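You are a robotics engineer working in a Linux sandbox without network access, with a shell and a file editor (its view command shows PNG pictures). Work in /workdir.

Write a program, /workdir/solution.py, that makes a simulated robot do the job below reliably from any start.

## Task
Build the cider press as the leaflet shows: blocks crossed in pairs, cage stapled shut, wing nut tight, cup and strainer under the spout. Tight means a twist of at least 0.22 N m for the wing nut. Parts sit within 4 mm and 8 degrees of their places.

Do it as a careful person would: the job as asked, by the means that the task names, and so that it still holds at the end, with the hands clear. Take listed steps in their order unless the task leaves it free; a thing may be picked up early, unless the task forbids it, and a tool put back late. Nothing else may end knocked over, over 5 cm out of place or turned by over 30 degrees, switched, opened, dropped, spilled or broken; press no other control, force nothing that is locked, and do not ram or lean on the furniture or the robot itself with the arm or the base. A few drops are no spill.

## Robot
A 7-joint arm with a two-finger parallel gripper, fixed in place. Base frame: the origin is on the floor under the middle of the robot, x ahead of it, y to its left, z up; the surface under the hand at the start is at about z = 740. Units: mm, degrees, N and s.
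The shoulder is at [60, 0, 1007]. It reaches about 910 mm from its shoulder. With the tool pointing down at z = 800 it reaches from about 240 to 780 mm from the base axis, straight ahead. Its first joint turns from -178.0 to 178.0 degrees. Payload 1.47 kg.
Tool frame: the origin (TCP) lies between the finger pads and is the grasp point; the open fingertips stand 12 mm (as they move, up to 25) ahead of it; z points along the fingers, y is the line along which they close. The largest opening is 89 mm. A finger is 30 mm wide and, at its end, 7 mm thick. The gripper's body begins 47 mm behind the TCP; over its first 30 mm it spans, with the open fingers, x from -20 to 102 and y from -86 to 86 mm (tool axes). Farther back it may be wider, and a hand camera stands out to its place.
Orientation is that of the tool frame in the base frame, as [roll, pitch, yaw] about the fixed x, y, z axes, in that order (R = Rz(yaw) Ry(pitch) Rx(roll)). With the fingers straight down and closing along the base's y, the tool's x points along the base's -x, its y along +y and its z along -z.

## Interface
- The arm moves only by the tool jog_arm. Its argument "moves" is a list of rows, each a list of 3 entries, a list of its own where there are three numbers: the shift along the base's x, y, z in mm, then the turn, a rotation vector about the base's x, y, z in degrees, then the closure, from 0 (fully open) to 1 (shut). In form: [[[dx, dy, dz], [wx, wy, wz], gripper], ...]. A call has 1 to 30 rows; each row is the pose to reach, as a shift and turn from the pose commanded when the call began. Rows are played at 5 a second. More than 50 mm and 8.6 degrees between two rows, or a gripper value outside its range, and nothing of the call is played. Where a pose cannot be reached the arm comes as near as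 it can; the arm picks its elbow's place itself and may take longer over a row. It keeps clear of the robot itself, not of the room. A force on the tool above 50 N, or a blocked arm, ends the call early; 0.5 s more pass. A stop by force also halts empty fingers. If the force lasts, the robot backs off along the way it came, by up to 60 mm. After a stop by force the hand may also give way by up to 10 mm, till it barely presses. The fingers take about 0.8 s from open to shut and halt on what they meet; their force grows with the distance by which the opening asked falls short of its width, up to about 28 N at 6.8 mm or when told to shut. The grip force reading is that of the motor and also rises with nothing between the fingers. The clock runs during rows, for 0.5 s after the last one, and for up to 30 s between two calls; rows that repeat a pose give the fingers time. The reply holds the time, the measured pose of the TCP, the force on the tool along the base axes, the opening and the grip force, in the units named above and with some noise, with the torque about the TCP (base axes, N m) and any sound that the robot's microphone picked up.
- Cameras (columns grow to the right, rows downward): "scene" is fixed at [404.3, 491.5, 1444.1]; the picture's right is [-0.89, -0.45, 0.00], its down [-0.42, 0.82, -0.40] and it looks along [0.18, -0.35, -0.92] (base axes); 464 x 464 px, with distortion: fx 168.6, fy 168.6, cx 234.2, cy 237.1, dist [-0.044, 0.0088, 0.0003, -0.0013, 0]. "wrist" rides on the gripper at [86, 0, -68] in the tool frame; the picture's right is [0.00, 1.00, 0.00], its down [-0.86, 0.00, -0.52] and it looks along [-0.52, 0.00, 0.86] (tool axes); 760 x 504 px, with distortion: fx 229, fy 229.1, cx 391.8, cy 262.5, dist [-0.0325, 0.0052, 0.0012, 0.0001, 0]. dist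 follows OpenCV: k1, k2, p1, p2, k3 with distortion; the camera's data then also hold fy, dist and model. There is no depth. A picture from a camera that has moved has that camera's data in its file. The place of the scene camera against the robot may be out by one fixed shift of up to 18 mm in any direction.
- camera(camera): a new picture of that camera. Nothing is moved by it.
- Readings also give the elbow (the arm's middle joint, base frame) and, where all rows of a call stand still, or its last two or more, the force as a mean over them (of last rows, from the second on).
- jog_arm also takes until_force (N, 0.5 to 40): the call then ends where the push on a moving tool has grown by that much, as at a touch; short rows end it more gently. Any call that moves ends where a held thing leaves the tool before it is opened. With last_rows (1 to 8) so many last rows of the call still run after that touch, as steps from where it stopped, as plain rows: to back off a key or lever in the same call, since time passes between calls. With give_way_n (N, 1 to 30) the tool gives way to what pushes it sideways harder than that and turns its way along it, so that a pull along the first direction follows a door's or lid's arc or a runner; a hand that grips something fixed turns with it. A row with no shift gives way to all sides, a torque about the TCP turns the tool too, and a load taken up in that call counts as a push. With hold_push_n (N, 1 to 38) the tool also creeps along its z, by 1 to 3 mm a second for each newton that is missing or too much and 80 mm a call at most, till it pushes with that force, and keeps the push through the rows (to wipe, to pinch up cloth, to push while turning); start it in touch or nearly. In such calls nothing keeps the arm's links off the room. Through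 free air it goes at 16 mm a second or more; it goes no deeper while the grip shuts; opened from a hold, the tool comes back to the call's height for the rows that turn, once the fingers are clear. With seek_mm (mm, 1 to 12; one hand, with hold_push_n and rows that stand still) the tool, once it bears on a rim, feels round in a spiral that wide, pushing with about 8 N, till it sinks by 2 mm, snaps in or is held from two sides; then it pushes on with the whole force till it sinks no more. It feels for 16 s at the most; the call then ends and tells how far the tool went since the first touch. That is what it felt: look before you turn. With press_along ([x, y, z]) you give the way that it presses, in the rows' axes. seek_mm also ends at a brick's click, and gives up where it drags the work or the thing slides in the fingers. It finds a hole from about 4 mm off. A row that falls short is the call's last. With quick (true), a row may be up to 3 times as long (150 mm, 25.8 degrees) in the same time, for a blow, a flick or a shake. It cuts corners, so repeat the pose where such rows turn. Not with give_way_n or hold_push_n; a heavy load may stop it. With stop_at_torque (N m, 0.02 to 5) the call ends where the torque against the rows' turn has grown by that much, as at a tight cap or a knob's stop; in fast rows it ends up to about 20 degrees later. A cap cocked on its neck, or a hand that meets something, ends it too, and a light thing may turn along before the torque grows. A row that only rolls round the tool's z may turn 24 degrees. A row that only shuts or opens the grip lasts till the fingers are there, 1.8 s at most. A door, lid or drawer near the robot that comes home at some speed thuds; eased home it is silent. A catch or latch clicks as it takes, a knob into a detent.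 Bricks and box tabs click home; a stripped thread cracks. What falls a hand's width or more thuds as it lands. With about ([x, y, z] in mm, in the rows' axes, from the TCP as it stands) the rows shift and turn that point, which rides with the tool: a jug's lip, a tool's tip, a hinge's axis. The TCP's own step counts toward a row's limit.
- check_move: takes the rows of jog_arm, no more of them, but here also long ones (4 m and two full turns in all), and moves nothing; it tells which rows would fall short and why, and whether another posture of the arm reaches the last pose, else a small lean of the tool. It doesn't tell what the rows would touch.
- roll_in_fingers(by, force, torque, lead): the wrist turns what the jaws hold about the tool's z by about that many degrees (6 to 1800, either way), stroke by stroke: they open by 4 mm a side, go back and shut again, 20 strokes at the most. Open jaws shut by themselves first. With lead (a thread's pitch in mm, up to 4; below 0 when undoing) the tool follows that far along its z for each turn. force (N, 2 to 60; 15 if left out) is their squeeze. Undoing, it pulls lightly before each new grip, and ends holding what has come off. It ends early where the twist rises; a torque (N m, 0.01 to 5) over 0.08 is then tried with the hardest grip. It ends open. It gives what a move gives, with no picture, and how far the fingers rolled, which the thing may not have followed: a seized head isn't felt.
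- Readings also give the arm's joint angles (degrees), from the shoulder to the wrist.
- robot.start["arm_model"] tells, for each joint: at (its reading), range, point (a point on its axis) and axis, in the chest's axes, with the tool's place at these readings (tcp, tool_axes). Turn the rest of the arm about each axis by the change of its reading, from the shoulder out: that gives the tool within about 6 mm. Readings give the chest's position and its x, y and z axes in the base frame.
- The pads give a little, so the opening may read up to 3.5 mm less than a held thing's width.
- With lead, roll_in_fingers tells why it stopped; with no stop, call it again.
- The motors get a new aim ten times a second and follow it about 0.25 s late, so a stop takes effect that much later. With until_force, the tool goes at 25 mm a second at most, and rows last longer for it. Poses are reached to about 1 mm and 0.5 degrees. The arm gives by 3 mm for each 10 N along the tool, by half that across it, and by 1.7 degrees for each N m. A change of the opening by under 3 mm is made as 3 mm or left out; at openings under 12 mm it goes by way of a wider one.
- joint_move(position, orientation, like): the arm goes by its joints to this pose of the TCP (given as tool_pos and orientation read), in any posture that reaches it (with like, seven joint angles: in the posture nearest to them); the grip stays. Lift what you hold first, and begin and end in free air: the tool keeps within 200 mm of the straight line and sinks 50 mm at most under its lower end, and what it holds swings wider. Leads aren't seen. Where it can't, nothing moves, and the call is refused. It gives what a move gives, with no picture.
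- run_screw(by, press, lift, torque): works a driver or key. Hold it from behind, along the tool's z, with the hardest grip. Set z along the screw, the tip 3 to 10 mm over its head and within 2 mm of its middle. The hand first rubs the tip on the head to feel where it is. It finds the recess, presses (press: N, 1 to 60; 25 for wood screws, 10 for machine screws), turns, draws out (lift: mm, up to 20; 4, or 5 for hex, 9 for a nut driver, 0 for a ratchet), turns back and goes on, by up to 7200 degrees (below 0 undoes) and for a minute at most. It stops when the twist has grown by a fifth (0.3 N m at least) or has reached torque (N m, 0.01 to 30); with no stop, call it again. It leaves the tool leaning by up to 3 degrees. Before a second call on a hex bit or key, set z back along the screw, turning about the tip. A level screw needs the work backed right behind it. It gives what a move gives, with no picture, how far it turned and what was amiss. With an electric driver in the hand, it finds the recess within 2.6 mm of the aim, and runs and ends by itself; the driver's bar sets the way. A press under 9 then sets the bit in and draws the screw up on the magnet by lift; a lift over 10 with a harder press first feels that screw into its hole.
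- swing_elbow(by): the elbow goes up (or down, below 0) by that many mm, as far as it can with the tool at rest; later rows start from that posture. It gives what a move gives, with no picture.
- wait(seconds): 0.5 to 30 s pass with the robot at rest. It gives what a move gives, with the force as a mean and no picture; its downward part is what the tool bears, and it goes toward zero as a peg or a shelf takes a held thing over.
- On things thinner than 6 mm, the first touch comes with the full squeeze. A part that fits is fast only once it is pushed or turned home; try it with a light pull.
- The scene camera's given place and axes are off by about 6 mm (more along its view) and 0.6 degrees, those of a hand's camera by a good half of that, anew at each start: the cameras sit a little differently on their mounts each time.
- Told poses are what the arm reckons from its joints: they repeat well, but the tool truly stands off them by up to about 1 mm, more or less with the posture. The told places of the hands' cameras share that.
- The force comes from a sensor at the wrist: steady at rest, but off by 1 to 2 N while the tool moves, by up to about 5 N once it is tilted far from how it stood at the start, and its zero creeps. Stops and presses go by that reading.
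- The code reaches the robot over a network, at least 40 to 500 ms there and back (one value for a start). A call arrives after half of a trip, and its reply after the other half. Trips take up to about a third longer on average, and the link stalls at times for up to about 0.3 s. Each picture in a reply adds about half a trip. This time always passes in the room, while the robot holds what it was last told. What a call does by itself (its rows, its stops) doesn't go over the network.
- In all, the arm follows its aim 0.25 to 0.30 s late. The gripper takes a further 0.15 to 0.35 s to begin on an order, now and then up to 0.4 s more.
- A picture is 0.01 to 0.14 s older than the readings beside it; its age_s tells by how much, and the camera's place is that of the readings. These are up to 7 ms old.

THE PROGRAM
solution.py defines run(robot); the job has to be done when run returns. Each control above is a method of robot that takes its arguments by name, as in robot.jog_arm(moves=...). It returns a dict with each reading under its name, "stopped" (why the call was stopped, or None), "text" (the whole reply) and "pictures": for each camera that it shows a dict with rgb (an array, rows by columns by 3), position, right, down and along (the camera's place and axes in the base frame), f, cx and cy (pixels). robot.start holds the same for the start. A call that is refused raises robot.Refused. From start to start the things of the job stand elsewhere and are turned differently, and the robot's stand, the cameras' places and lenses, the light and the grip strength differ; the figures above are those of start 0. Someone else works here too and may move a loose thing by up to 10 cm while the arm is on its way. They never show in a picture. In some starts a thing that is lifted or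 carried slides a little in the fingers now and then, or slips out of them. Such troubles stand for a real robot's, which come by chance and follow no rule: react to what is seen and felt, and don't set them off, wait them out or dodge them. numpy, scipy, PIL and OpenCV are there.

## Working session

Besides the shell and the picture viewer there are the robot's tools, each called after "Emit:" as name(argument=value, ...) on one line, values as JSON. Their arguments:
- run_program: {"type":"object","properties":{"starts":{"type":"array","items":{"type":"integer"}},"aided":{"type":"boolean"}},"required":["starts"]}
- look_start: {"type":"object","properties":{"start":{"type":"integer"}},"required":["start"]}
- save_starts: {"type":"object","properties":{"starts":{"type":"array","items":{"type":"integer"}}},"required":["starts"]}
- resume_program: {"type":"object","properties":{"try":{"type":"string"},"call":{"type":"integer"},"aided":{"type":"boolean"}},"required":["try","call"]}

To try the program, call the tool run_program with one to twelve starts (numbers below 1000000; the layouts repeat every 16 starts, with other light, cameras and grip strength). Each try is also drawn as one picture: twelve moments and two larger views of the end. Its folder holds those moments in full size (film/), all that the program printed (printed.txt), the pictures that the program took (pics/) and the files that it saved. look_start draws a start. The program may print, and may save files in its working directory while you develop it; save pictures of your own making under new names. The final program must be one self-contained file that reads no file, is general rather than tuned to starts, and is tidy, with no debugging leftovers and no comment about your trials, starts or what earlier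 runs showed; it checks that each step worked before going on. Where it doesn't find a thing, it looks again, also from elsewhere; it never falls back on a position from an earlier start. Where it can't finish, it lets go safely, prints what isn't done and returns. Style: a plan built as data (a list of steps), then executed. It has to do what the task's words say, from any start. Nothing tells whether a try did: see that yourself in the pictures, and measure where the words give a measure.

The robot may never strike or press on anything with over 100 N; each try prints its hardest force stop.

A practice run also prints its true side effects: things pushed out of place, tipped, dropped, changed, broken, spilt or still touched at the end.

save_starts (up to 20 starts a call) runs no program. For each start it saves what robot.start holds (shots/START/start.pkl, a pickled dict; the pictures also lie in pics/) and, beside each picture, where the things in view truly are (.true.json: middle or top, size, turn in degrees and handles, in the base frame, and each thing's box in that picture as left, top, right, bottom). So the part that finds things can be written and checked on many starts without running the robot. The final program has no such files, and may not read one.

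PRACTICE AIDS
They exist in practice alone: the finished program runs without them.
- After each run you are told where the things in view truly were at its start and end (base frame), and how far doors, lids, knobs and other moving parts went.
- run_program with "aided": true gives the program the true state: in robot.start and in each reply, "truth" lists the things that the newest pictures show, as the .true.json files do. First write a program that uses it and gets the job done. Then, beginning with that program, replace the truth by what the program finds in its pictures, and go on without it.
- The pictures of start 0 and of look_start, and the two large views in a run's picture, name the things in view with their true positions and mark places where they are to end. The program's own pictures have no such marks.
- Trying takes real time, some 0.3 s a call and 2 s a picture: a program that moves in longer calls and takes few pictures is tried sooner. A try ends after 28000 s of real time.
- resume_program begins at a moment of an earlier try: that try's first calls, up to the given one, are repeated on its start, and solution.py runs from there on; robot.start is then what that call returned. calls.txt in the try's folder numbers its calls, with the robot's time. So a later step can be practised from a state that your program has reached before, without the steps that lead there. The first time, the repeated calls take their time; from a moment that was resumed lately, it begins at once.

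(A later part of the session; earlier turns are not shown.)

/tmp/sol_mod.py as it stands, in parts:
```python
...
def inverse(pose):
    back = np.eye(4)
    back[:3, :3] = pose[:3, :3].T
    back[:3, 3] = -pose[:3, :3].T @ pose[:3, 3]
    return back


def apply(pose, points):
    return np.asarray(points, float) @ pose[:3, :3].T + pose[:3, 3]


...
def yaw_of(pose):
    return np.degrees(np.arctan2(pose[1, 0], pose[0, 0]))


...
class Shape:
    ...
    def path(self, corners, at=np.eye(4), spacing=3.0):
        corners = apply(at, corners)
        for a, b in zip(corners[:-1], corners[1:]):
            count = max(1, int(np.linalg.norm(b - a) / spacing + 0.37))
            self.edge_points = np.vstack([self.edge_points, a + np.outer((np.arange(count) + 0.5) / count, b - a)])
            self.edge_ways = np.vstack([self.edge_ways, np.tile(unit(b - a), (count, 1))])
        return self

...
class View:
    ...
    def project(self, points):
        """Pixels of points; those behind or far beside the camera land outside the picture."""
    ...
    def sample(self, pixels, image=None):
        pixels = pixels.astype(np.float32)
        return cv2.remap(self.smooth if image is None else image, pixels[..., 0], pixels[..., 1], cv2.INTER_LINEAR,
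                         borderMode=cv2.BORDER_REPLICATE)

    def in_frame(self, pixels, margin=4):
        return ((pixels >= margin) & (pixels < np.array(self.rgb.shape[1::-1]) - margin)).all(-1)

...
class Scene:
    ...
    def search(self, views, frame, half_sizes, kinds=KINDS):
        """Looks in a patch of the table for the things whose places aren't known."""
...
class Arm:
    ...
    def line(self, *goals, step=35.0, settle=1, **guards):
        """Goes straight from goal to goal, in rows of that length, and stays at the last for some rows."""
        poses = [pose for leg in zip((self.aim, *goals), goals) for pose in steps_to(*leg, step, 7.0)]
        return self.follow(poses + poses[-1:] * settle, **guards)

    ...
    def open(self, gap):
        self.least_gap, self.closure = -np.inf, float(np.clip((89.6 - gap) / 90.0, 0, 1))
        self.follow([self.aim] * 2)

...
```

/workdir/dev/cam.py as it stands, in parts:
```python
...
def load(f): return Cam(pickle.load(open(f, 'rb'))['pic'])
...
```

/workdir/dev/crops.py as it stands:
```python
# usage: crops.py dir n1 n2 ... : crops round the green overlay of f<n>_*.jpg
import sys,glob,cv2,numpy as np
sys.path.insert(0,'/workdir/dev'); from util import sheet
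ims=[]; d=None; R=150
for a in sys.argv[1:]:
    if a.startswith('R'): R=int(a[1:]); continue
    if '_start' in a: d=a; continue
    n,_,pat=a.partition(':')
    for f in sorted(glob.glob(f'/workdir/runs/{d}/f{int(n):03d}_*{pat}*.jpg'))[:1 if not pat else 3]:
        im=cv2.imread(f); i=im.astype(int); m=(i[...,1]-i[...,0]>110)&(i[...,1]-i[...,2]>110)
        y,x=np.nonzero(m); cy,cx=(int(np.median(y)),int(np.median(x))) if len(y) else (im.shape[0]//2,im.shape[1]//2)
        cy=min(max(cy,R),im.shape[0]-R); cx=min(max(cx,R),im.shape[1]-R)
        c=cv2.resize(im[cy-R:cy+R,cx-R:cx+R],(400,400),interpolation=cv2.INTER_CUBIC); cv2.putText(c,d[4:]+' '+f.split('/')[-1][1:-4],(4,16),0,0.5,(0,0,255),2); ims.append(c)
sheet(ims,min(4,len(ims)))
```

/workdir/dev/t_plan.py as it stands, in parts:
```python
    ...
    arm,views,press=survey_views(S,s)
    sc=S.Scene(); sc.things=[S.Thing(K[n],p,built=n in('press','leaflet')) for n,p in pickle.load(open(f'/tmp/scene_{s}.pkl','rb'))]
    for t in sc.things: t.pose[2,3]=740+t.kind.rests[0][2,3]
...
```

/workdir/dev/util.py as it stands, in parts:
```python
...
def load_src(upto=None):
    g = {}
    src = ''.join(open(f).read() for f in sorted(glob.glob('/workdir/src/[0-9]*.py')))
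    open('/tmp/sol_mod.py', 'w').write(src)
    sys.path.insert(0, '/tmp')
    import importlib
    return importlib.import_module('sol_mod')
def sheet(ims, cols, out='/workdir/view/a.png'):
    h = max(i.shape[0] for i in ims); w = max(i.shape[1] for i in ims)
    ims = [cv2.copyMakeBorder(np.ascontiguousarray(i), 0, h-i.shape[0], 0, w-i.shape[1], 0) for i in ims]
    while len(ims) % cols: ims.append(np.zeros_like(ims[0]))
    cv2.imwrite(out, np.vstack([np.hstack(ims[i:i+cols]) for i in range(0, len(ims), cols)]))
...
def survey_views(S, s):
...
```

View /workdir/view/a.png

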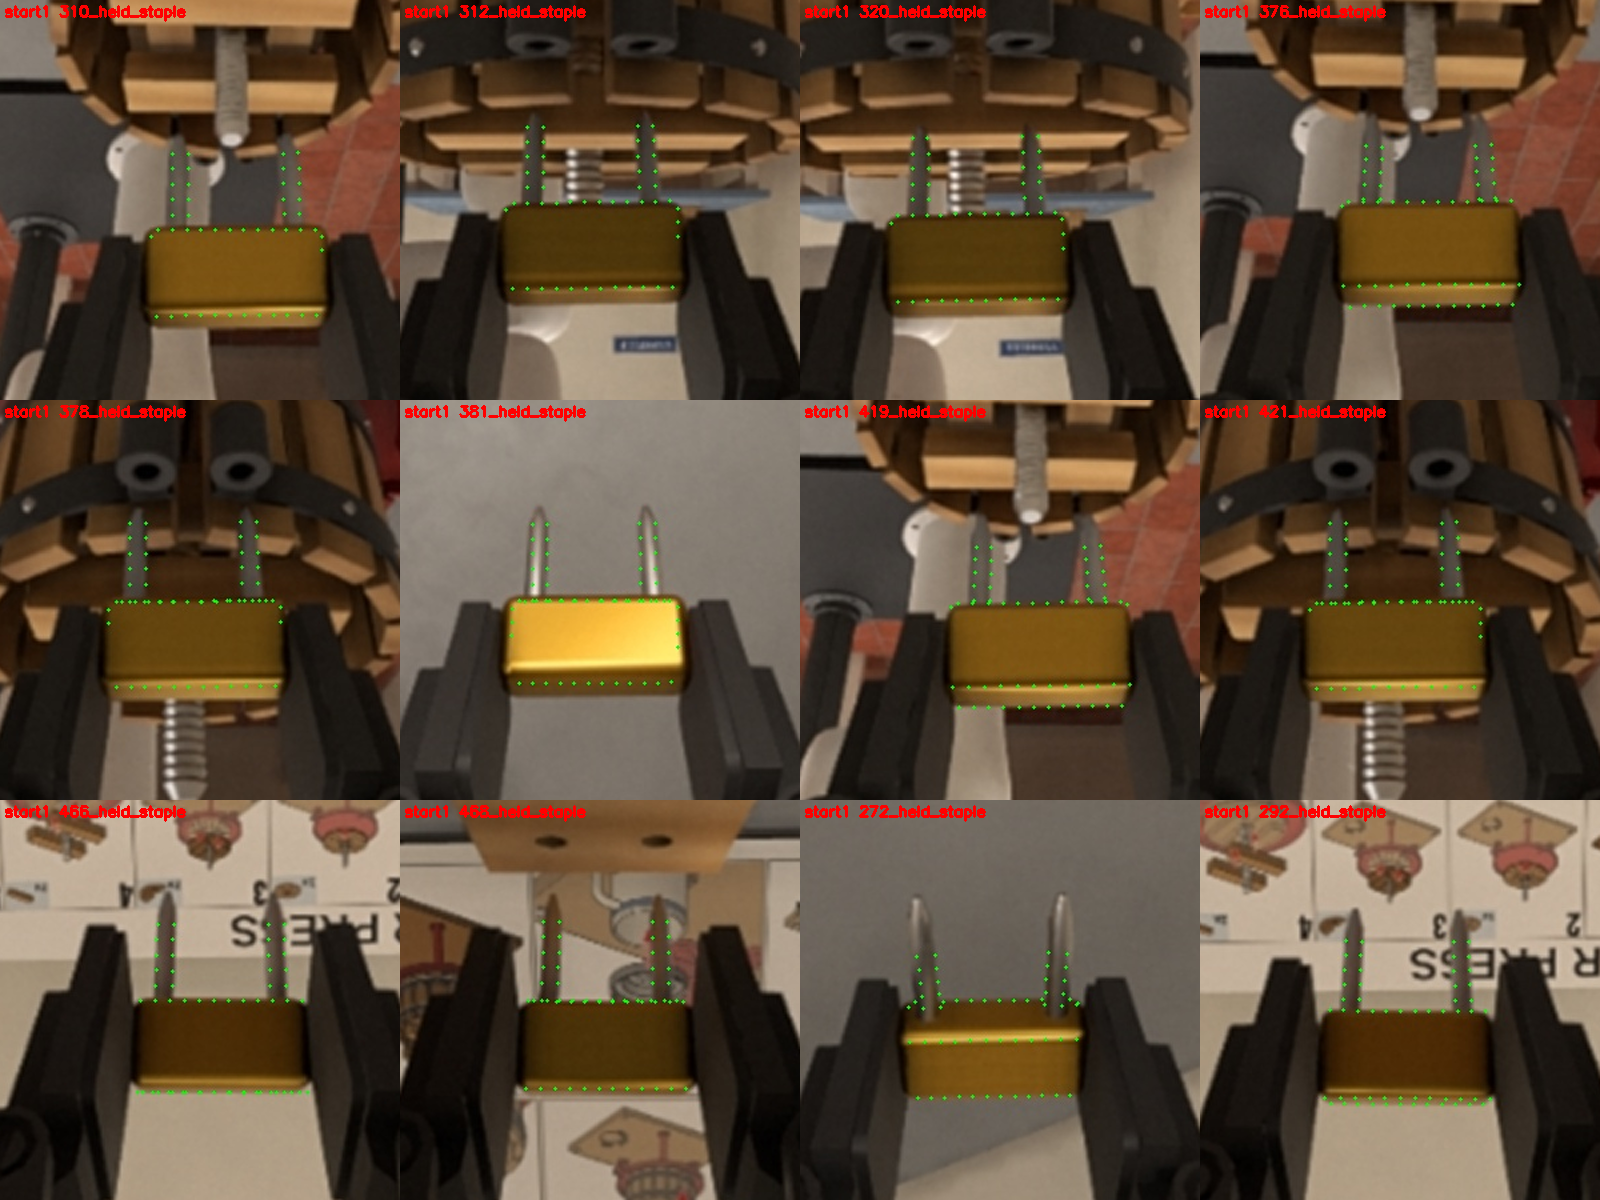

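View /workdir/runs/014_start3/film.png

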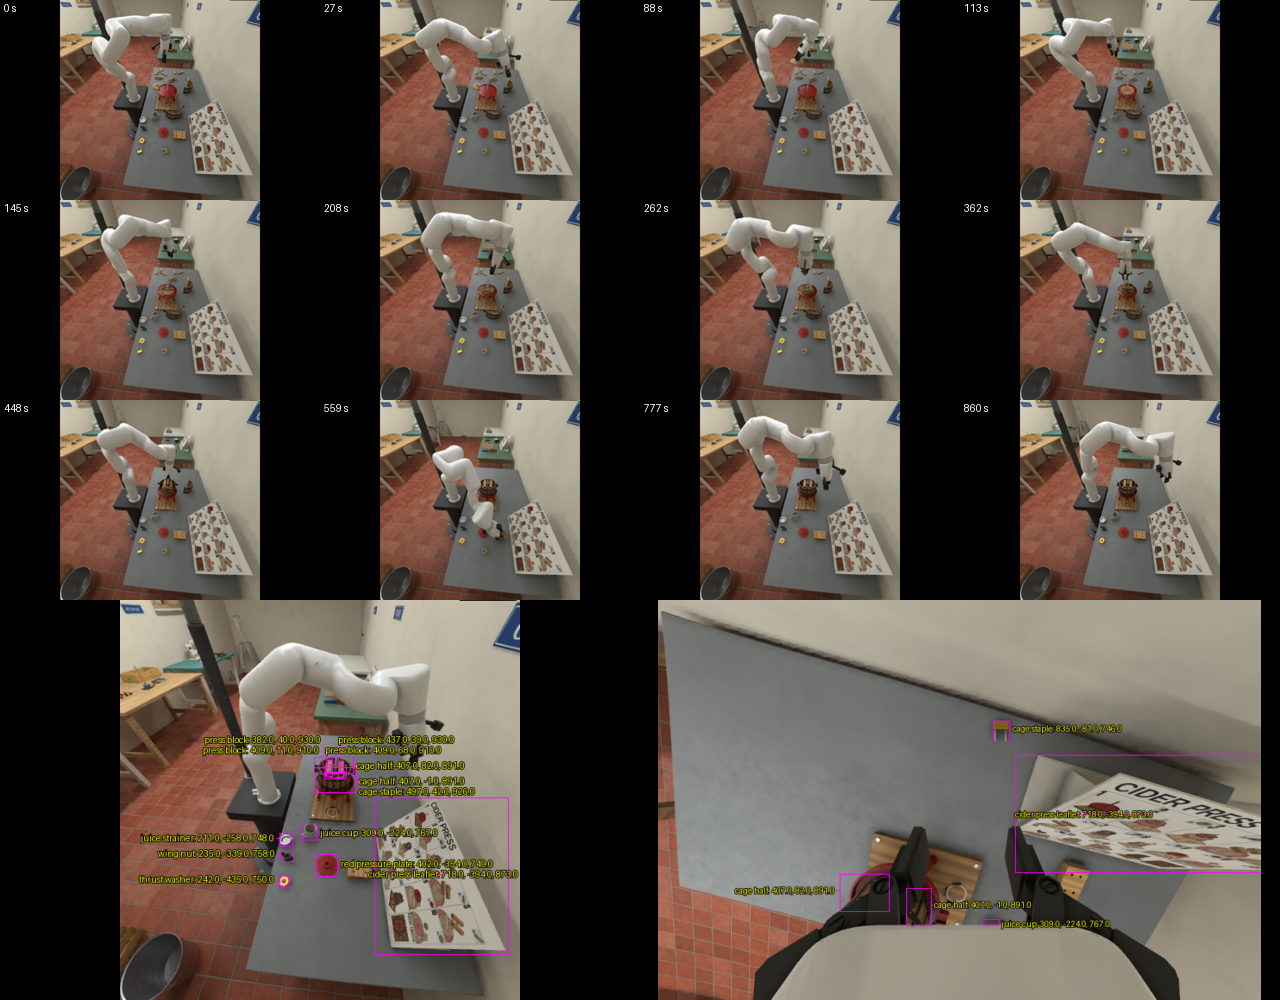

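```bash
cd /workdir; python3 - <<'E'
import re,glob,numpy as np
for s in (0,1,2,3,4,5,6,7,8,9,11,15):
    print('---',s)
    for l in open(f'runs/014_start{s}/log.txt'):
        if ' take ' in l: last=re.search(r'lean \S+ -> \S+',l).group(0) if 'lean' in l else last
        m=re.search(r'\[(\d+)\] +locate HELD (.*?) \[(.*?)\] \[(.*?)\] sup (\S+)',l)
        if m and m.group(2)!='staple':
            d=np.array(m.group(3).split(),float); r=np.array(m.group(4).split(),float)
            if np.linalg.norm(d)>2.5 or np.linalg.norm(r)>3 or float(m.group(5))<0.45: print(' ',m.group(1),m.group(2),d,r,m.group(5),last)
        if 'left the tool' in l or 'thud' in l: print('  SLIP',l.strip()[:110],last)
E
```

```text
--- 0
--- 1
  143 block [-2.6  0.1  1.9] [ 0.3 -0.6  0.3] 0.67 lean 12 -> 12
--- 2
  63 half-moon board [ 0.1 -0.1  0. ] [0.2 0.2 0.1] 0.42 lean 12 -> 12
  163 block [-2.6 -0.2  1.6] [-0.   0.3 -0.2] 0.81 lean 12 -> 12
  SLIP [311]    jog_arm  [500.8 393.1 884.4] F [ 0.6 -0.3  0.1] gap 0.0 stopped in row 7: the held thing left the too lean -50 -> 40
--- 3
  63 half-moon board [-0.3 -0.1  0.3] [ 0.  -0.1  0.1] 0.39 lean 12 -> 12
  239 cage half [-0.3 -1.   9. ] [-0.1  0.1 -0.1] 0.64 lean 0 -> 0
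  245 cage half [0.1 0.4 2.7] [-0.3  0.  -0.1] 0.66 lean 0 -> 0
  SLIP [359]    jog_arm  [ 440.3 -484.8  813.3] F [ 0.5  0.4 -0.2] gap 24.3 stopped in row 4: the held thing left the lean -50 -> 40
  SLIP [420]    joint_move  [ 601.4 -183.8 1072.4] F [-2.3 -6.5  0.5] gap 0.0 the held thing left the tool; the comma lean -55 -> 35
--- 4
  SLIP [58]    jog_arm  [461.  319.3 824.2] F [0.5 0.5 0.5] gap 0.0 stopped in row 4: the held thing left the tool; t lean 12 -> 12
  111 block [-2.1 -0.1  1.5] [-0.2  0.2 -0.4] 0.89 lean 12 -> 12
  SLIP [249]    jog_arm  [ 657.8   60.6 1028.3] F [ 0.9  0.2 -0.2] gap 0.0 stopped in row 5: the held thing left the  lean 0 -> 0
  280 cage half [ 2.4 -0.3  1.3] [0.4 1.1 0.8] 0.75 lean -24 -> -24
--- 5
  101 block [ 1.4 -0.1  5.5] [ 0.1  8.  -0.1] 0.81 lean 12 -> 12
  143 block [-10.6  -0.   -2.2] [0.1 9.2 0.2] 0.71 lean 12 -> 12
  146 block [ 7.6 -0.   4.4] [ 0.3 -9.8  0.1] 0.78 lean 12 -> 12
  166 block [-3.5 -0.3  2. ] [-0.1 -1.1 -0.5] 0.78 lean 12 -> 12
  195 block [-2.8  0.1  2.8] [ 0.3 -0.8  0. ] 0.87 lean 12 -> 12
--- 6
  81 half-moon board [ 2.1 -0.2  4.6] [-0.4  5.3  0. ] 0.74 lean 12 -> 12
  83 half-moon board [2.7 0.3 0.3] [0.1 3.7 0.5] 0.68 lean 12 -> 12
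--- 7
--- 8
  SLIP [99]    jog_arm  [338.7 398.5 935.7] F [-0.4  0.4 -0.2] gap 0.0 stopped in row 4: the held thing left the tool lean 12 -> 12
  SLIP [370]    jog_arm  [512.2 282.3 812.2] F [0.3 0.7 0.7] gap 0.0 stopped in row 4: the held thing left the tool;  lean -59 -> 35
  SLIP [382]    jog_arm  [509.8 285.6 813.2] F [0.3 0.5 1.2] gap 25.3 stopped in row 4: the held thing left the tool; lean -55 -> 35
--- 9
  63 half-moon board [ 1.4 -0.   2.4] [0.3 3.3 0.3] 0.78 lean 12 -> 12
  SLIP [79]    jog_arm  [ 570.5  344.7 1026.6] F [ 0.  -0.3  0.1] gap 0.0 stopped in row 7: the held thing left the t lean -12 -> -12
  212 block [-1. -0.  5.] [ 0.2 -1.1 -0.2] 0.99 lean -48 -> -48
  SLIP [291]    jog_arm  [ 454.  -297.7  814.1] F [ 0.1  0.  -0.8] gap 0.0 stopped in row 4: the held thing left the  lean -50 -> 40
  SLIP [518]    joint_move  [ 628.5 -251.5 1096.7] F [ 2.5 -0.5  0.1] gap 18.4 the held thing left the tool; the comm lean -54 -> 35
--- 11
  101 block [-2.7  0.1  1.3] [ 0.1 -1.1  0.4] 0.74 lean 12 -> 12
  SLIP [315]    jog_arm  [572.3  -9.4 962.9] F [ 0.3  0.2 -0.3] gap 44.0  heard: thud lean 13 -> 12
--- 15
  SLIP [100]    joint_move  [ 425.9  330.3 1081. ] F [ 7.1 -6.3  1.8] gap 0.0 the held thing left the tool; the comma lean 12 -> 12
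  134 block [3.1 0.2 0.9] [ 0.5  3.2 -0.7] 0.88 lean 12 -> 12
  212 block [ 0.7 -0.  -1.1] [-0.2 -3.1  0.2] 0.78 lean -48 -> -48
  SLIP [339]    jog_arm  [504.8 392.  874.5] F [ 0.7 -0.3  1.4] gap 0.0 stopped in row 7: the held thing left the too lean 0 -> 0
```

```bash
cd /workdir; for s in 2 5 6; do echo "=== $s"; awk '/STEP staple 1/,0' runs/014_start$s/log.txt | grep -v "lowered\|jog_arm {'until_force': 8}.*gap [0-9.]* $" | cut -c1-150 | sed 's/  */ /g' | head -75; done; head -5 runs/014_start1/calls.txt; sed -n 270,285p runs/014_start1/calls.txt | cut -c1-200
```

```text
=== 2
[291] STEP staple 1 t=555 real=1319
[295] take staple [ 472.1 -390.2 739.9] -179 lean -50 -> 40 skew 0 cost 11.0 
[299] locate staple [-0.2 -0.8 -0.2] [0. 0. 1.] sup 0.76
[303] gap 36.0 of 35
[305] locate HELD staple [ 0.4 -0.2 -0.4] [-0. 4.7 -0.1] sup 0.80
[307] locate HELD staple [-1.7 -0.1 2.2] [ 0. 2.9 -0.1] sup 0.80
[307] locate staple rest [ 0. -0.4 0.2] [ 0. 0. -0.2] sup 0.68
[307] SETBACK in lower : the staple has slid too far in the fingers
[310] locate HELD staple [ 1. -0.3 -1.1] [ 0.1 -0.6 -0.2] sup 0.82
[311] jog_arm [500.8 393.1 884.4] F [ 0.6 -0.3 0.1] gap 0.0 stopped in row 7: the held thing left the tool; the commanded pose is now the measure
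[311] SETBACK in put : it slipped out of the fingers
[316] take staple [659.1 45. 740. ] 141 lean -20 -> -20 skew 0 cost 1.2 RELAY
[320] locate staple [ 0.8 -0.5 -0.4] [ 0. 0. -1.2] sup 0.55
[324] gap 36.0 of 35
[326] locate HELD staple [-9.9 0.2 11.4] [ 0. -7.7 0. ] sup 0.75
[328] locate HELD staple [ 4.9 -0.3 -5.5] [ 0.1 1.2 -0.5] sup 0.82
[333] locate staple [ 1.4 2.2 -1.6] [ 0.5 0.8 -1.9] sup 0.60
[334] placed off [ 2.1 1.9 -1.3] [ 0.6 0.6 -1.9]
[336] take staple [350.7 501.6 738.7] -32 lean -55 -> 35 skew 0 cost 5.4 
[340] locate staple [ 0.2 1.5 -0.1] [-0. 0. 0.2] sup 0.69
[344] gap 36.0 of 35
[346] locate HELD staple [ 0.1 -0.1 -1.3] [-0.2 1.7 0.1] sup 0.94
[348] locate HELD staple [ 0.7 -0.1 -0.5] [-0.2 0.5 0.1] sup 0.89
[348] locate staple rest [-0.1 -0.3 -0.2] [ 0. -0.1 0.1] sup 0.64
[353] locate staple [ 1.6 -0.7 -0.9] [0.1 1.3 0.9] sup 0.74
[353] locate staple rest [ 0.3 -0. -0.1] [-0. -0. 0.1] sup 0.60
[354] placed off [ 1.6 -1.2 -0.6] [0.1 1.1 0.6]
[354] take staple [ 613.3 -321.5 780.7] 91 lean 13 -> 12 skew 0 cost 0.4 
[358] locate staple [-0.3 0.4 -0.1] [-0.6 0.7 -0.8] sup 0.88
[362] gap 36.0 of 35
[364] locate HELD staple [-10.4 0. 7.8] [ 0.1 30.3 -0. ] sup 0.61
[364] SETBACK in put : the staple has slid too far in the fingers
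[366] locate HELD staple [ 0.1 -0.1 0.2] [0. 0. 0.1] sup 0.66
[368] locate HELD staple [ 0.3 0. -0.4] [ 0.1 0. -0.1] sup 0.63
[373] locate staple [-16.5 -3.4 -0.5] [-1.9 -3.1 4.9] sup 0.56
[374] placed off [-15.9 -3.3 -0.2] [-1.9 -2.8 5.2]
[374] take staple [302.2 365.1 769.6] 95 lean -21 -> 24 skew 0 cost 0.8 
[378] locate staple [-8.1 4.7 -0. ] [ 0. 0. -10.6] sup 0.46
[378] SETBACK in take : the staple isn't where it was seen
[381] update ('staple', array([502.2, 392.9]), array([462.9, 422.5]), False, True)
[385] take staple [294.1 369.8 769.6] 85 lean -21 -> 24 skew 0 cost 0.7 
[389] locate staple [-0.6 -0.1 -0.1] [ 0. -0. 0.4] sup 0.35
[389] SETBACK in take : the staple isn't where it was seen
[394] update ('staple', array([294.1, 369.8]), array([282.6, 367.1]), np.False_, True)
[394] take staple [464.1 422.2 740. ] 31 lean -50 -> 40 skew 0 cost 9.3 
[398] locate staple [-1.7 -0. 0. ] [-0. -0. 0.6] sup 0.59
[402] gap 36.0 of 35
[404] locate HELD staple [-0.2 -0.1 2.7] [-0.2 9.5 0. ] sup 0.90
[404] SETBACK in put : the staple has slid too far in the fingers
[406] locate HELD staple [-4.4 -0.2 4.6] [-0. -1.2 -0. ] sup 0.72
[408] locate HELD staple [ 1. -0.2 -1. ] [-0.2 -0.9 0.1] sup 0.79
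[413] locate staple [-1.8 3.4 -1.8] [ 1.2 1.1 -0.6] sup 0.65
[414] placed off [-1.8 3.1 -1.8] [ 1.2 1.1 -0.7]
[416] take staple [503.8 393.1 738.2] -151 lean -53 -> 35 skew 0 cost 5.7 
[420] locate staple [ 0.3 -0.6 -0.1] [-0.1 -0. -0.4] sup 0.56
[424] gap 36.0 of 35
[426] locate HELD staple [-0.3 -0.2 1.5] [ 0.2 11.1 -0.2] sup 0.80
[426] SETBACK in put : the staple has slid too far in the fingers
[428] locate HELD staple [ 0.9 -0.3 -0.5] [ 0. 2.5 -0.2] sup 0.68
[430] locate HELD staple [ 2. 0.1 -2. ] [-0.1 -1.6 0.1] sup 0.80
[434] locate HELD staple [ 0.8 0. -0.9] [ 0.1 -1. -0. ] sup 0.82
[434] SETBACK in lower : the staple has slid too far in the fingers
[437] locate HELD staple [-0.5 0. 0.7] [ 0. -0.6 0. ] sup 0.93
[439] locate HELD staple [-1.5 -0.3 1.2] [-0.2 -0.3 -0.1] sup 0.74
[441] jog_arm {'until_force': 8} [526.6 377.8 786.1] F [-0.2 -0.4 0.6] gap 36.0 stopped in row 10: the force on the tool changed by as much as was
[443] locate HELD staple [-7.3 0.4 7.5] [-0.1 0.9 0.3] sup 0.98
[448] locate staple [19.9 0.2 -1.8] [-1.4 1.5 -1.6] sup 0.41
[449] placed off [19.6 0.2 -1.6] [-1.5 1.5 -1.8]
[449] END real=1921
=== 5
[301] STEP staple 1 t=542 real=1297
[305] take staple [ 327. -457.5 740.1] 0 lean -45 -> 45 skew 0 cost 6.8 
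[309] locate staple [-2. 1.9 -0. ] [-0. -0. 0.9] sup 0.57
[313] gap 35.9 of 35
[315] locate HELD staple [ 1.4 0. -0.2] [-0.6 1. 0.5] sup 0.75
[317] locate HELD staple [ 0.4 -0. -0.3] [-0.2 0.1 0.1] sup 0.80
[317] locate staple rest [ 0.9 1.7 -0.9] [0. 0. 0.] sup 0.81
[322] locate staple [ 0.7 0.6 -0.3] [-0.3 1.8 -0.1] sup 0.72
[322] locate staple rest [1.4 0. 0.2] [-0. -0. 0.] sup 0.67
[323] placed off [0.1 0.8 0.3] [-0.3 1.7 -0.1]
[323] take staple [ 564.6 -620.4 781.3] 90 lean -34 -> -36 skew 0 cost 4.1 
[327] locate staple [ 2.7 0.8 -0.1] [-0. -0.2 11.5] sup 0.54
[327] SETBACK in take : the staple isn't where it was seen
[330] take staple [ 566.2 -620.5 781.2] 102 lean -36 -> -36 skew 0 cost 4.5 
[334] locate staple [-0.6 -4.6 -0. ] [-0.1 0.2 -9.1] sup 0.38
[334] SETBACK in take : the staple isn't where it was seen
[337] update ('staple', array([ 566.2, -620.5]), array([ 565.1, -620.9]), np.False_, np.True_)
[337] take staple [ 565.1 -620.9 781.2] 99 lean -36 -> -36 skew 0 cost 4.5 
[341] locate staple [-0. 0.2 -0. ] [ 0.8 -0.3 -6.1] sup 0.85
[345] gap 12.4 of 11
[347] locate HELD staple [-5.8 -0. 5.4] [ 0. -4.2 -0. ] sup 0.74
[349] locate HELD staple [ 0.5 0.1 -0.6] [ 0.3 0.3 -0.4] sup 1.00
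[351] jog_arm {'until_force': 8} [ 551.2 -215. 996.3] F [-0.5 -0.2 -1. ] gap 12.0 stopped in row 7: the force on the tool changed by as much as w
[353] locate HELD staple [ 0.1 -0.1 -0.1] [-0.1 0. 0. ] sup 0.50
[355] jog_arm {'until_force': 8} [ 551.9 -215. 995.8] F [-0.4 -0.5 -0.2] gap 12.0 stopped in row 7: the force on the tool changed by as much as w
[357] locate HELD staple [-2.8 0.1 3.4] [ 0.2 -0.1 -0.1] sup 1.00
[359] jog_arm {'until_force': 8} [ 553.3 -215.7 995.4] F [ 0.1 -0.3 -1.8] gap 12.0 stopped in row 8: the force on the tool changed by as much as w
[361] locate HELD staple [ 0.4 -0. -0.5] [ 0. 0. -0.1] sup 0.99
[363] jog_arm {'until_force': 8} [ 550. -216. 993.5] F [ 0. -1.2 -1.8] gap 12.0 stopped in row 8: the force on the tool changed by as much as w
[365] locate HELD staple [-0.5 0.1 0.6] [ 0.1 -0. 0. ] sup 0.98
[367] jog_arm {'until_force': 8} [ 551.7 -212.7 995.4] F [-0.1 -0.2 -0.5] gap 12.0 stopped in row 8: the force on the tool changed by as much as w
[369] locate HELD staple [ 0.6 -0.1 -0.8] [-0.2 0.2 0.2] sup 0.98
[371] jog_arm {'until_force': 8} [ 551.4 -216.4 993. ] F [-0.3 -1.4 -1.9] gap 12.0 stopped in row 8: the force on the tool changed by as much as w
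[372] SETBACK in lower : the staple doesn't go into its place
[375] locate HELD staple [-7.8 0. 5. ] [-0.1 -0.5 0.1] sup 0.99
[377] locate HELD staple [ 0.4 0.3 -0.4] [-0.1 -0.4 0.4] sup 0.98
[382] locate staple [0. 0.1 0. ] [-0. -0. 0.] sup 0.00
[382] SETBACK in let_go : the staple isn't where it was put
[387] take staple [ 485.8 -676.5 739.9] -26 lean -24 -> -24 skew 0 cost 5.4 RELAY
[391] locate staple [ 0.3 -0.3 -0.1] [-0. 0. 3.2] sup 0.56
[395] SETBACK in grasp : the grip on the staple failed
[398] update ('staple', array([ 486.2, -676.7]), array([ 493.4, -668.1]), np.True_, True)
[400] take staple [ 494.2 -667.8 740. ] -26 lean -24 -> -24 skew 0 cost 6.4 RELAY
[404] locate staple [-3.4 1.3 -0.2] [-0. -0. 5.1] sup 0.62
[408] SETBACK in grasp : the grip on the staple failed
[411] update ('staple', array([ 490.8, -666.5]), array([ 495.9, -656. ]), np.True_, True)
[413] take staple [ 496.3 -655.1 740. ] -22 lean -24 -> -24 skew 0 cost 5.6 RELAY
[417] locate staple [ 0.7 0. -0.3] [-0. -0. 3.4] sup 0.59
[421] SETBACK in grasp : the grip on the staple failed
[424] update ('staple', array([502.6, 77.3]), array([579.8, 73.7]), np.False_, True)
[424] SETBACK in install : there is no safe grip on the staple
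[426] update ('staple', array([ 497. , -655.1]), array([ 501.2, -642.8]), np.True_, True)
[428] update ('staple', array([579.8, 73.7]), array([579.8, 73.7]), True, np.False_)
[430] update ('staple', array([579.8, 73.7]), array([581.9, 74.6]), np.False_, True)
[430] take staple [581.9 74.6 740. ] -149 lean -50 -> 40 skew 0 cost 5.5 
[434] locate staple [-1.7 -0.1 0. ] [0.1 0. 1.5] sup 0.24
[434] SETBACK in take : the staple isn't where it was seen
[435] END real=1757
=== 6
[249] STEP staple 1 t=449 real=1087
[253] take staple [ 350.1 -442.1 739.9] 123 lean -55 -> 35 skew 0 cost 4.5 
[257] locate staple [-0.9 -1.6 -0.1] [-0. 0.1 0.5] sup 0.54
[261] gap 35.9 of 35
[263] locate HELD staple [ 0.7 -0. -0.3] [ 0.2 2.3 -0.2] sup 0.65
[265] locate HELD staple [ 0.2 -0.2 0. ] [-0.2 0.2 0.1] sup 0.59
[265] locate staple rest [0.2 1. 0.1] [ 0.1 -0.1 0.2] sup 0.69
[270] locate staple [ 1.8 0.5 -0.5] [-0.3 0.8 -0.3] sup 0.86
[270] locate staple rest [0.7 0. 0.2] [ 0. -0. -0.2] sup 0.63
[271] placed off [ 1.6 0.7 -0.2] [-0.2 0.8 -0.2]
[271] take staple [ 612.7 -519.8 781.4] 89 lean 23 -> 24 skew 0 cost 0.8 
[275] locate staple [ 0.7 -0. -0. ] [-0.2 -1.3 -0.4] sup 0.72
[279] gap 35.9 of 35
[281] locate HELD staple [-1.5 0.4 10.7] [-0.2 25.3 0.3] sup 0.70
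[281] SETBACK in put : the staple has slid too far in the fingers
[283] locate HELD staple [-1.6 -0.2 1.5] [-0.1 -4.3 -0.1] sup 0.82
[285] locate HELD staple [ 0.8 -0.1 1.5] [ 0.1 0.9 -0.2] sup 0.64
[290] locate staple [-7. 0.5 -2. ] [-1.7 -2.1 5.8] sup 0.54
[291] placed off [-6.6 0.3 -2.4] [-1.9 -2.2 5.9]
[293] take staple [397.7 160.6 756. ] -84 lean 15 -> -36 skew 0 cost 2.9 
[297] locate staple [-0.4 1.2 -0. ] [ 0. -0. -1.6] sup 0.35
[297] SETBACK in take : the staple isn't where it was seen
[302] update ('staple', array([397.7, 160.6]), array([390.9, 158.6]), np.False_, True)
[302] take staple [390.9 158.6 740. ] -82 lean 0 -> 0 skew 0 cost 0.0 RELAY
[306] locate staple [ 2.6 1. -0.1] [ 0. -0. -4.7] sup 0.63
[310] gap 35.9 of 35
[312] locate HELD staple [-1.6 -0.3 1.9] [ 0.1 3.4 -0.5] sup 0.71
[314] locate HELD staple [-0.9 -0. 2.1] [ 0.3 3.5 -0. ] sup 0.85
[319] locate staple [ 1.5 -2.1 -0.9] [-0.3 0.4 -0.5] sup 0.75
[320] placed off [ 1.8 -2.3 -0.9] [-0.4 0.4 -0.8]
[322] take staple [481.3 306.7 739.1] -151 lean -55 -> 35 skew 0 cost 4.5 
[326] locate staple [ 0.5 -0.4 -0.1] [-0.1 -0. -0.3] sup 0.60
[330] gap 35.9 of 35
[332] locate HELD staple [ 0.7 -0. -0.5] [ 0.1 4.9 -0.1] sup 0.65
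[334] locate HELD staple [ 0.3 -0.1 -0.2] [-0. -0. -0.] sup 0.63
[334] locate staple rest [-0.1 0.3 -0.2] [ 0.1 -0. 0.1] sup 0.51
[336] jog_arm {'until_force': 8} [ 584. -519.5 812.6] F [-0.7 0.7 1.1] gap 35.9 stopped in row 6: the force on the tool changed by as much as w
[338] locate HELD staple [ 0.4 -0. -0.4] [-0.1 -0. 0.1] sup 0.62
[338] locate staple rest [ 0.1 -0.2 0.2] [ 0.1 -0. -0. ] sup 0.72
[343] locate staple [ 2. 0.7 -0.9] [-0.3 -1.2 -0.3] sup 0.89
[343] locate staple rest [ 1.3 0. -0.1] [ 0. 0. -0.3] sup 0.89
[344] placed off [ 0.4 0.2 -1.1] [-0.2 -1.2 0.2]
[344] take staple [ 612.9 -520.4 780.4] 89 lean 25 -> 24 skew 0 cost 0.8 
[348] locate staple [1.4 0.1 0.1] [ 0.3 -1.1 -0.7] sup 0.86
[352] gap 35.9 of 35
[354] locate HELD staple [-0.2 0.5 0.9] [-0.4 3.2 0.2] sup 0.82
[356] locate HELD staple [-4.6 -0.3 10.6] [ 0.1 20.2 -0.2] sup 0.56
[356] SETBACK in lower : the staple has slid too far in the fingers
[359] locate HELD staple [-3.5 -0.1 4.1] [0. 4.1 0.1] sup 0.81
[361] locate HELD staple [ 0.8 -0.1 -1.2] [-0.3 0.3 0.3] sup 0.81
[366] locate staple [ 0.5 -1.7 -2.2] [-0.5 -0.7 1.2] sup 0.73
[367] placed off [ 0.5 -1.6 -1.7] [-0.6 -0.8 1. ]
[371] take staple [ 306.8 -684.4 739.7] -131 lean -45 -> 45 skew 0 cost 7.8 
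[375] locate staple [ 0.8 -1.4 -0.2] [0. 0. 0.9] sup 0.81
[379] gap 35.9 of 35
[380] REFUSED joint_move it found no way there; nothing moved
[383] locate HELD staple [ 1.2 -0. -1.2] [-0.4 0.9 0.3] sup 0.75
[385] locate HELD staple [ 0.1 -0.1 -0.1] [-0.2 -0.1 0.2] sup 0.60
[385] locate staple rest [ 0.9 0. -0. ] [0. 0. 0.3] sup 0.65
[390] locate staple [ 0.9 -0.7 -0.9] [0.6 5.1 0.3] sup 0.84
[390] locate staple rest [ 1.5 -0.1 0.1] [ 0. 0.1 -0.4] sup 0.79
[391] placed off [-0.1 -1.1 -0.7] [0.6 5.3 0.3]
[391] take staple [ 566.6 -521.1 780.9] 89 lean 19 -> 24 skew 0 cost 0.8 
[395] locate staple [-0.6 0.6 -0.4] [-0.4 1.9 0.8] sup 0.46
[399] gap 35.9 of 35
[401] locate HELD staple [-0.9 0.2 1.2] [-0.3 -1.5 0.3] sup 0.65
[403] locate HELD staple [-0.8 0.1 -0.8] [ 0.2 -4.1 -0.2] sup 0.65
[408] locate staple [0.1 0.2 0. ] [0.2 0.3 0. ] sup 0.61
[409] placed off [0.1 0.1 0.8] [0. 0.3 0.7]
[409] STEP staple 2 t=734 real=1651
[413] take staple [554.7 165.4 738.3] 31 lean -44 -> 45 skew 0 cost 6.1 
[417] locate staple [ 0.6 -0.4 -0. ] [ 0. 0. -0.1] sup 0.63
[421] gap 35.9 of 35
[422] REFUSED joint_move it found no way there; nothing moved
[425] locate HELD staple [-7.1 -0.2 9.5] [ 0.3 0.9 -0.3] sup 0.62
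1 7.4 s joint_move
2 7.9 s camera
3 10.4 s joint_move
4 10.7 s camera
5 13.1 s joint_move
270 544.0 s jog_arm
271 547.0 s joint_move
272 547.4 s camera
273 550.8 s jog_arm
274 551.1 s camera
275 552.5 s jog_arm
276 555.3 s jog_arm
277 557.0 s jog_arm
278 558.8 s jog_arm
279 559.2 s camera
280 562.0 s jog_arm
281 565.3 s joint_move
282 565.6 s camera
283 568.3 s jog_arm
284 571.8 s joint_move
285 574.9 s jog_arm
```

```bash
cd /workdir; python3 dev/crops.py R110 014_start2 324:held 326:held 328:held 404:held 406:held 426:held 439:held 443:held 014_start5 347:held 357:held 375:held 391 ; 
```

```text
(no output)
```

View /workdir/view/a.png

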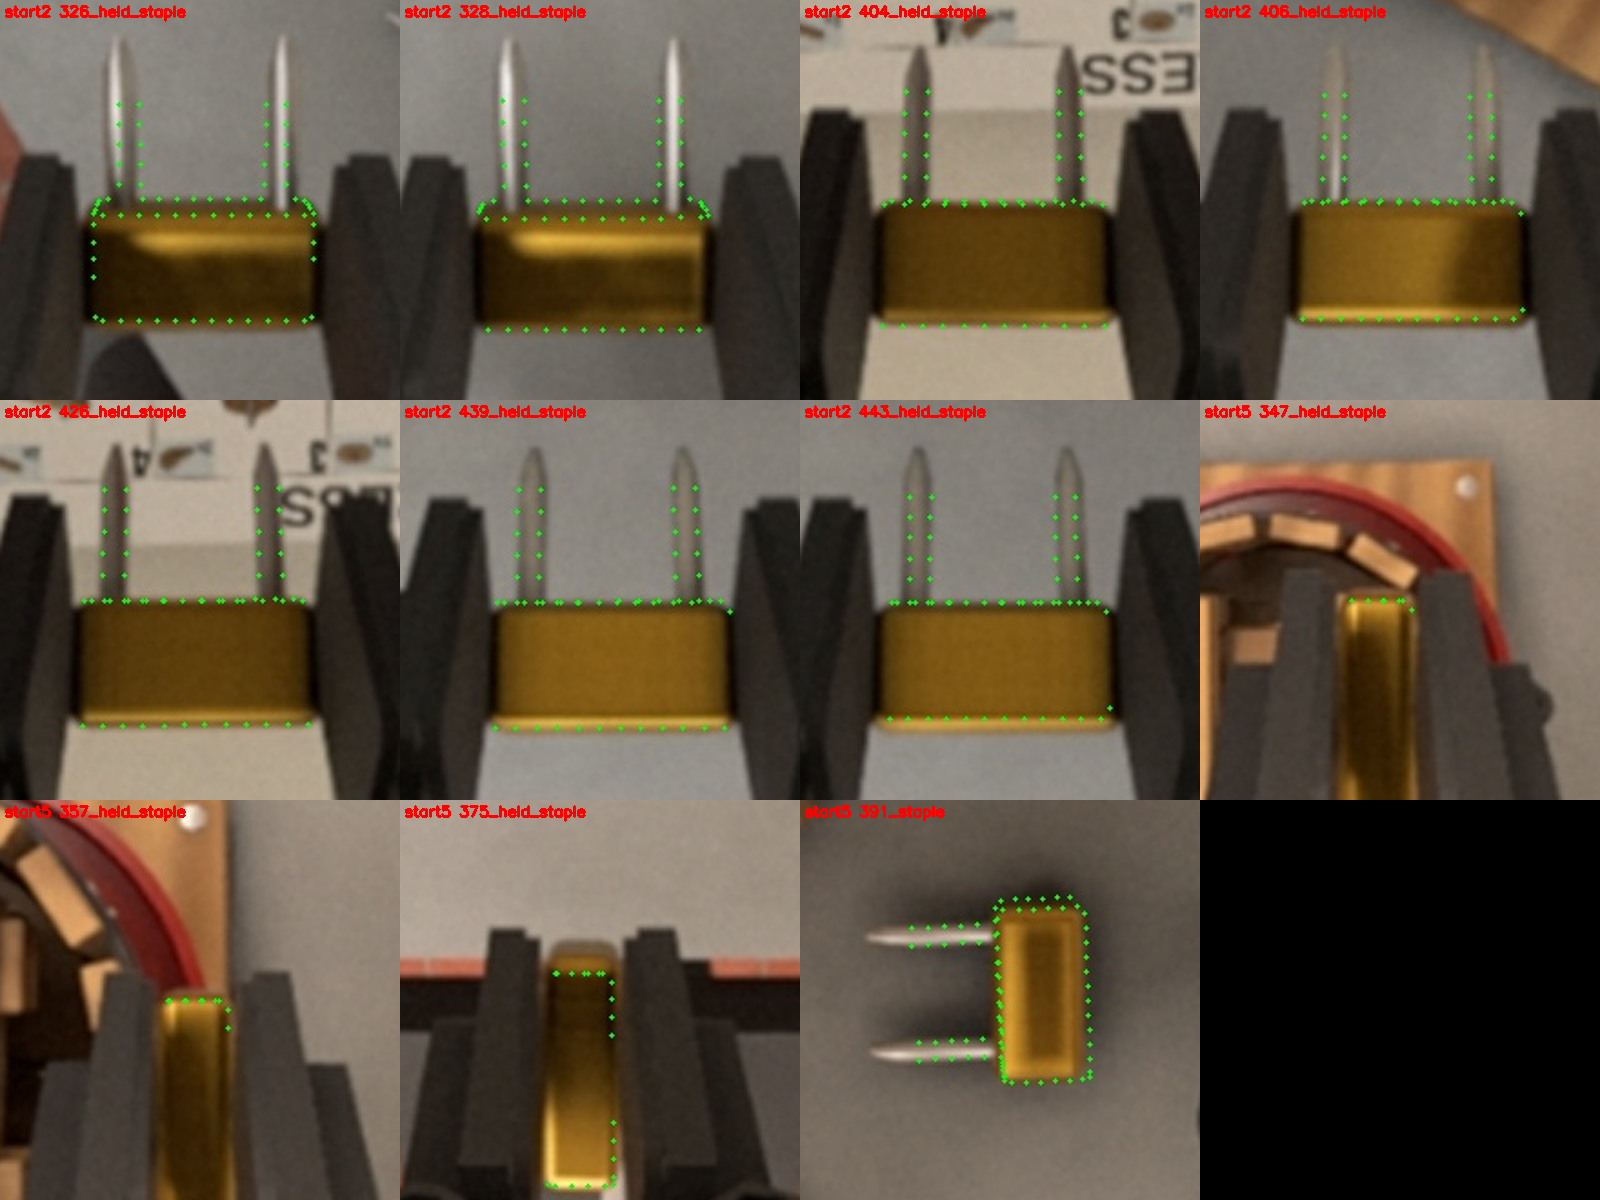

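```bash
cd /workdir; cat > dev/t_wall.py <<'E'
import sys; sys.path.insert(0,'/workdir/dev')
from util import *
S=load_src(); ims=[]
for s in map(int,sys.argv[1:]):
    arm,views,press=survey_views(S,s)
    things=pickle.load(open(f'/tmp/scene_{s}.pkl','rb')); lf=[p for n,p in things if n=='leaflet']
    # top view in the press frame: columns = -X (press), rows = -Y
    X,Y=np.meshgrid(np.arange(900,-900,-3.0),np.arange(560,-400,-3.0))
    P=S.apply(press,np.stack([X,Y,0*X],-1)); acc=np.zeros(X.shape+(3,)); w=np.zeros(X.shape)+1e-9
    for v in views[:7]:
        pts=P.reshape(-1,3); u=v.project(P); ok=(v.in_frame(u)&(u[...,1]<380)&~((abs(u[...,0]-390)<130)&(u[...,1]>230)))*(300/np.linalg.norm(P-v.eye,axis=-1))**6
        acc+=ok[...,None]*v.sample(u); w+=ok
    im=np.ascontiguousarray((acc/w[...,None]).astype(np.uint8)[...,::-1])
    for y in range(-300,560,100): cv2.line(im,(0,int((560-y)/3)),(12,int((560-y)/3)),(0,0,255)); cv2.putText(im,str(y),(14,int((560-y)/3)+4),0,0.35,(0,0,255))
    for x in range(-800,900,200): cv2.putText(im,'|'+str(x),(int((900-x)/3)-1,315),0,0.35,(0,0,255))
    cv2.putText(im,str(s),(570,14),0,0.5,(0,0,255)); ims.append(im)
    print(s,press[:2,3].round(),[S.apply(S.inverse(press),p[:3,3])[:2].round() for p in lf],[round(S.yaw_of(p)-S.yaw_of(press)) for p in lf])
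sheet(ims,3)
E
python3 dev/t_wall.py 0 1 2 3 4 5 7 9 10 12 13 14
```

```text
0 [459.  90.] [array([346., 218.])] [90]
1 [410. -59.] [array([397., 205.])] [91]
2 [461.  90.] [array([395., 243.])] [95]
3 [410.  39.] [array([437., 210.])] [91]
4 [460. -11.] [array([364., 254.])] [90]
5 [ 461. -212.] [] []
7 [411.  39.] [array([326., 225.])] [90]
9 [512. -11.] [array([329., 256.])] [89]
10 [411. 140.] [array([421., 223.])] [96]
12 [472. 318.] [array([396., 232.])] [91]
13 [408.  42.] [array([371., 232.])] [82]
14 [411. -60.] [array([357., 256.])] [89]
```

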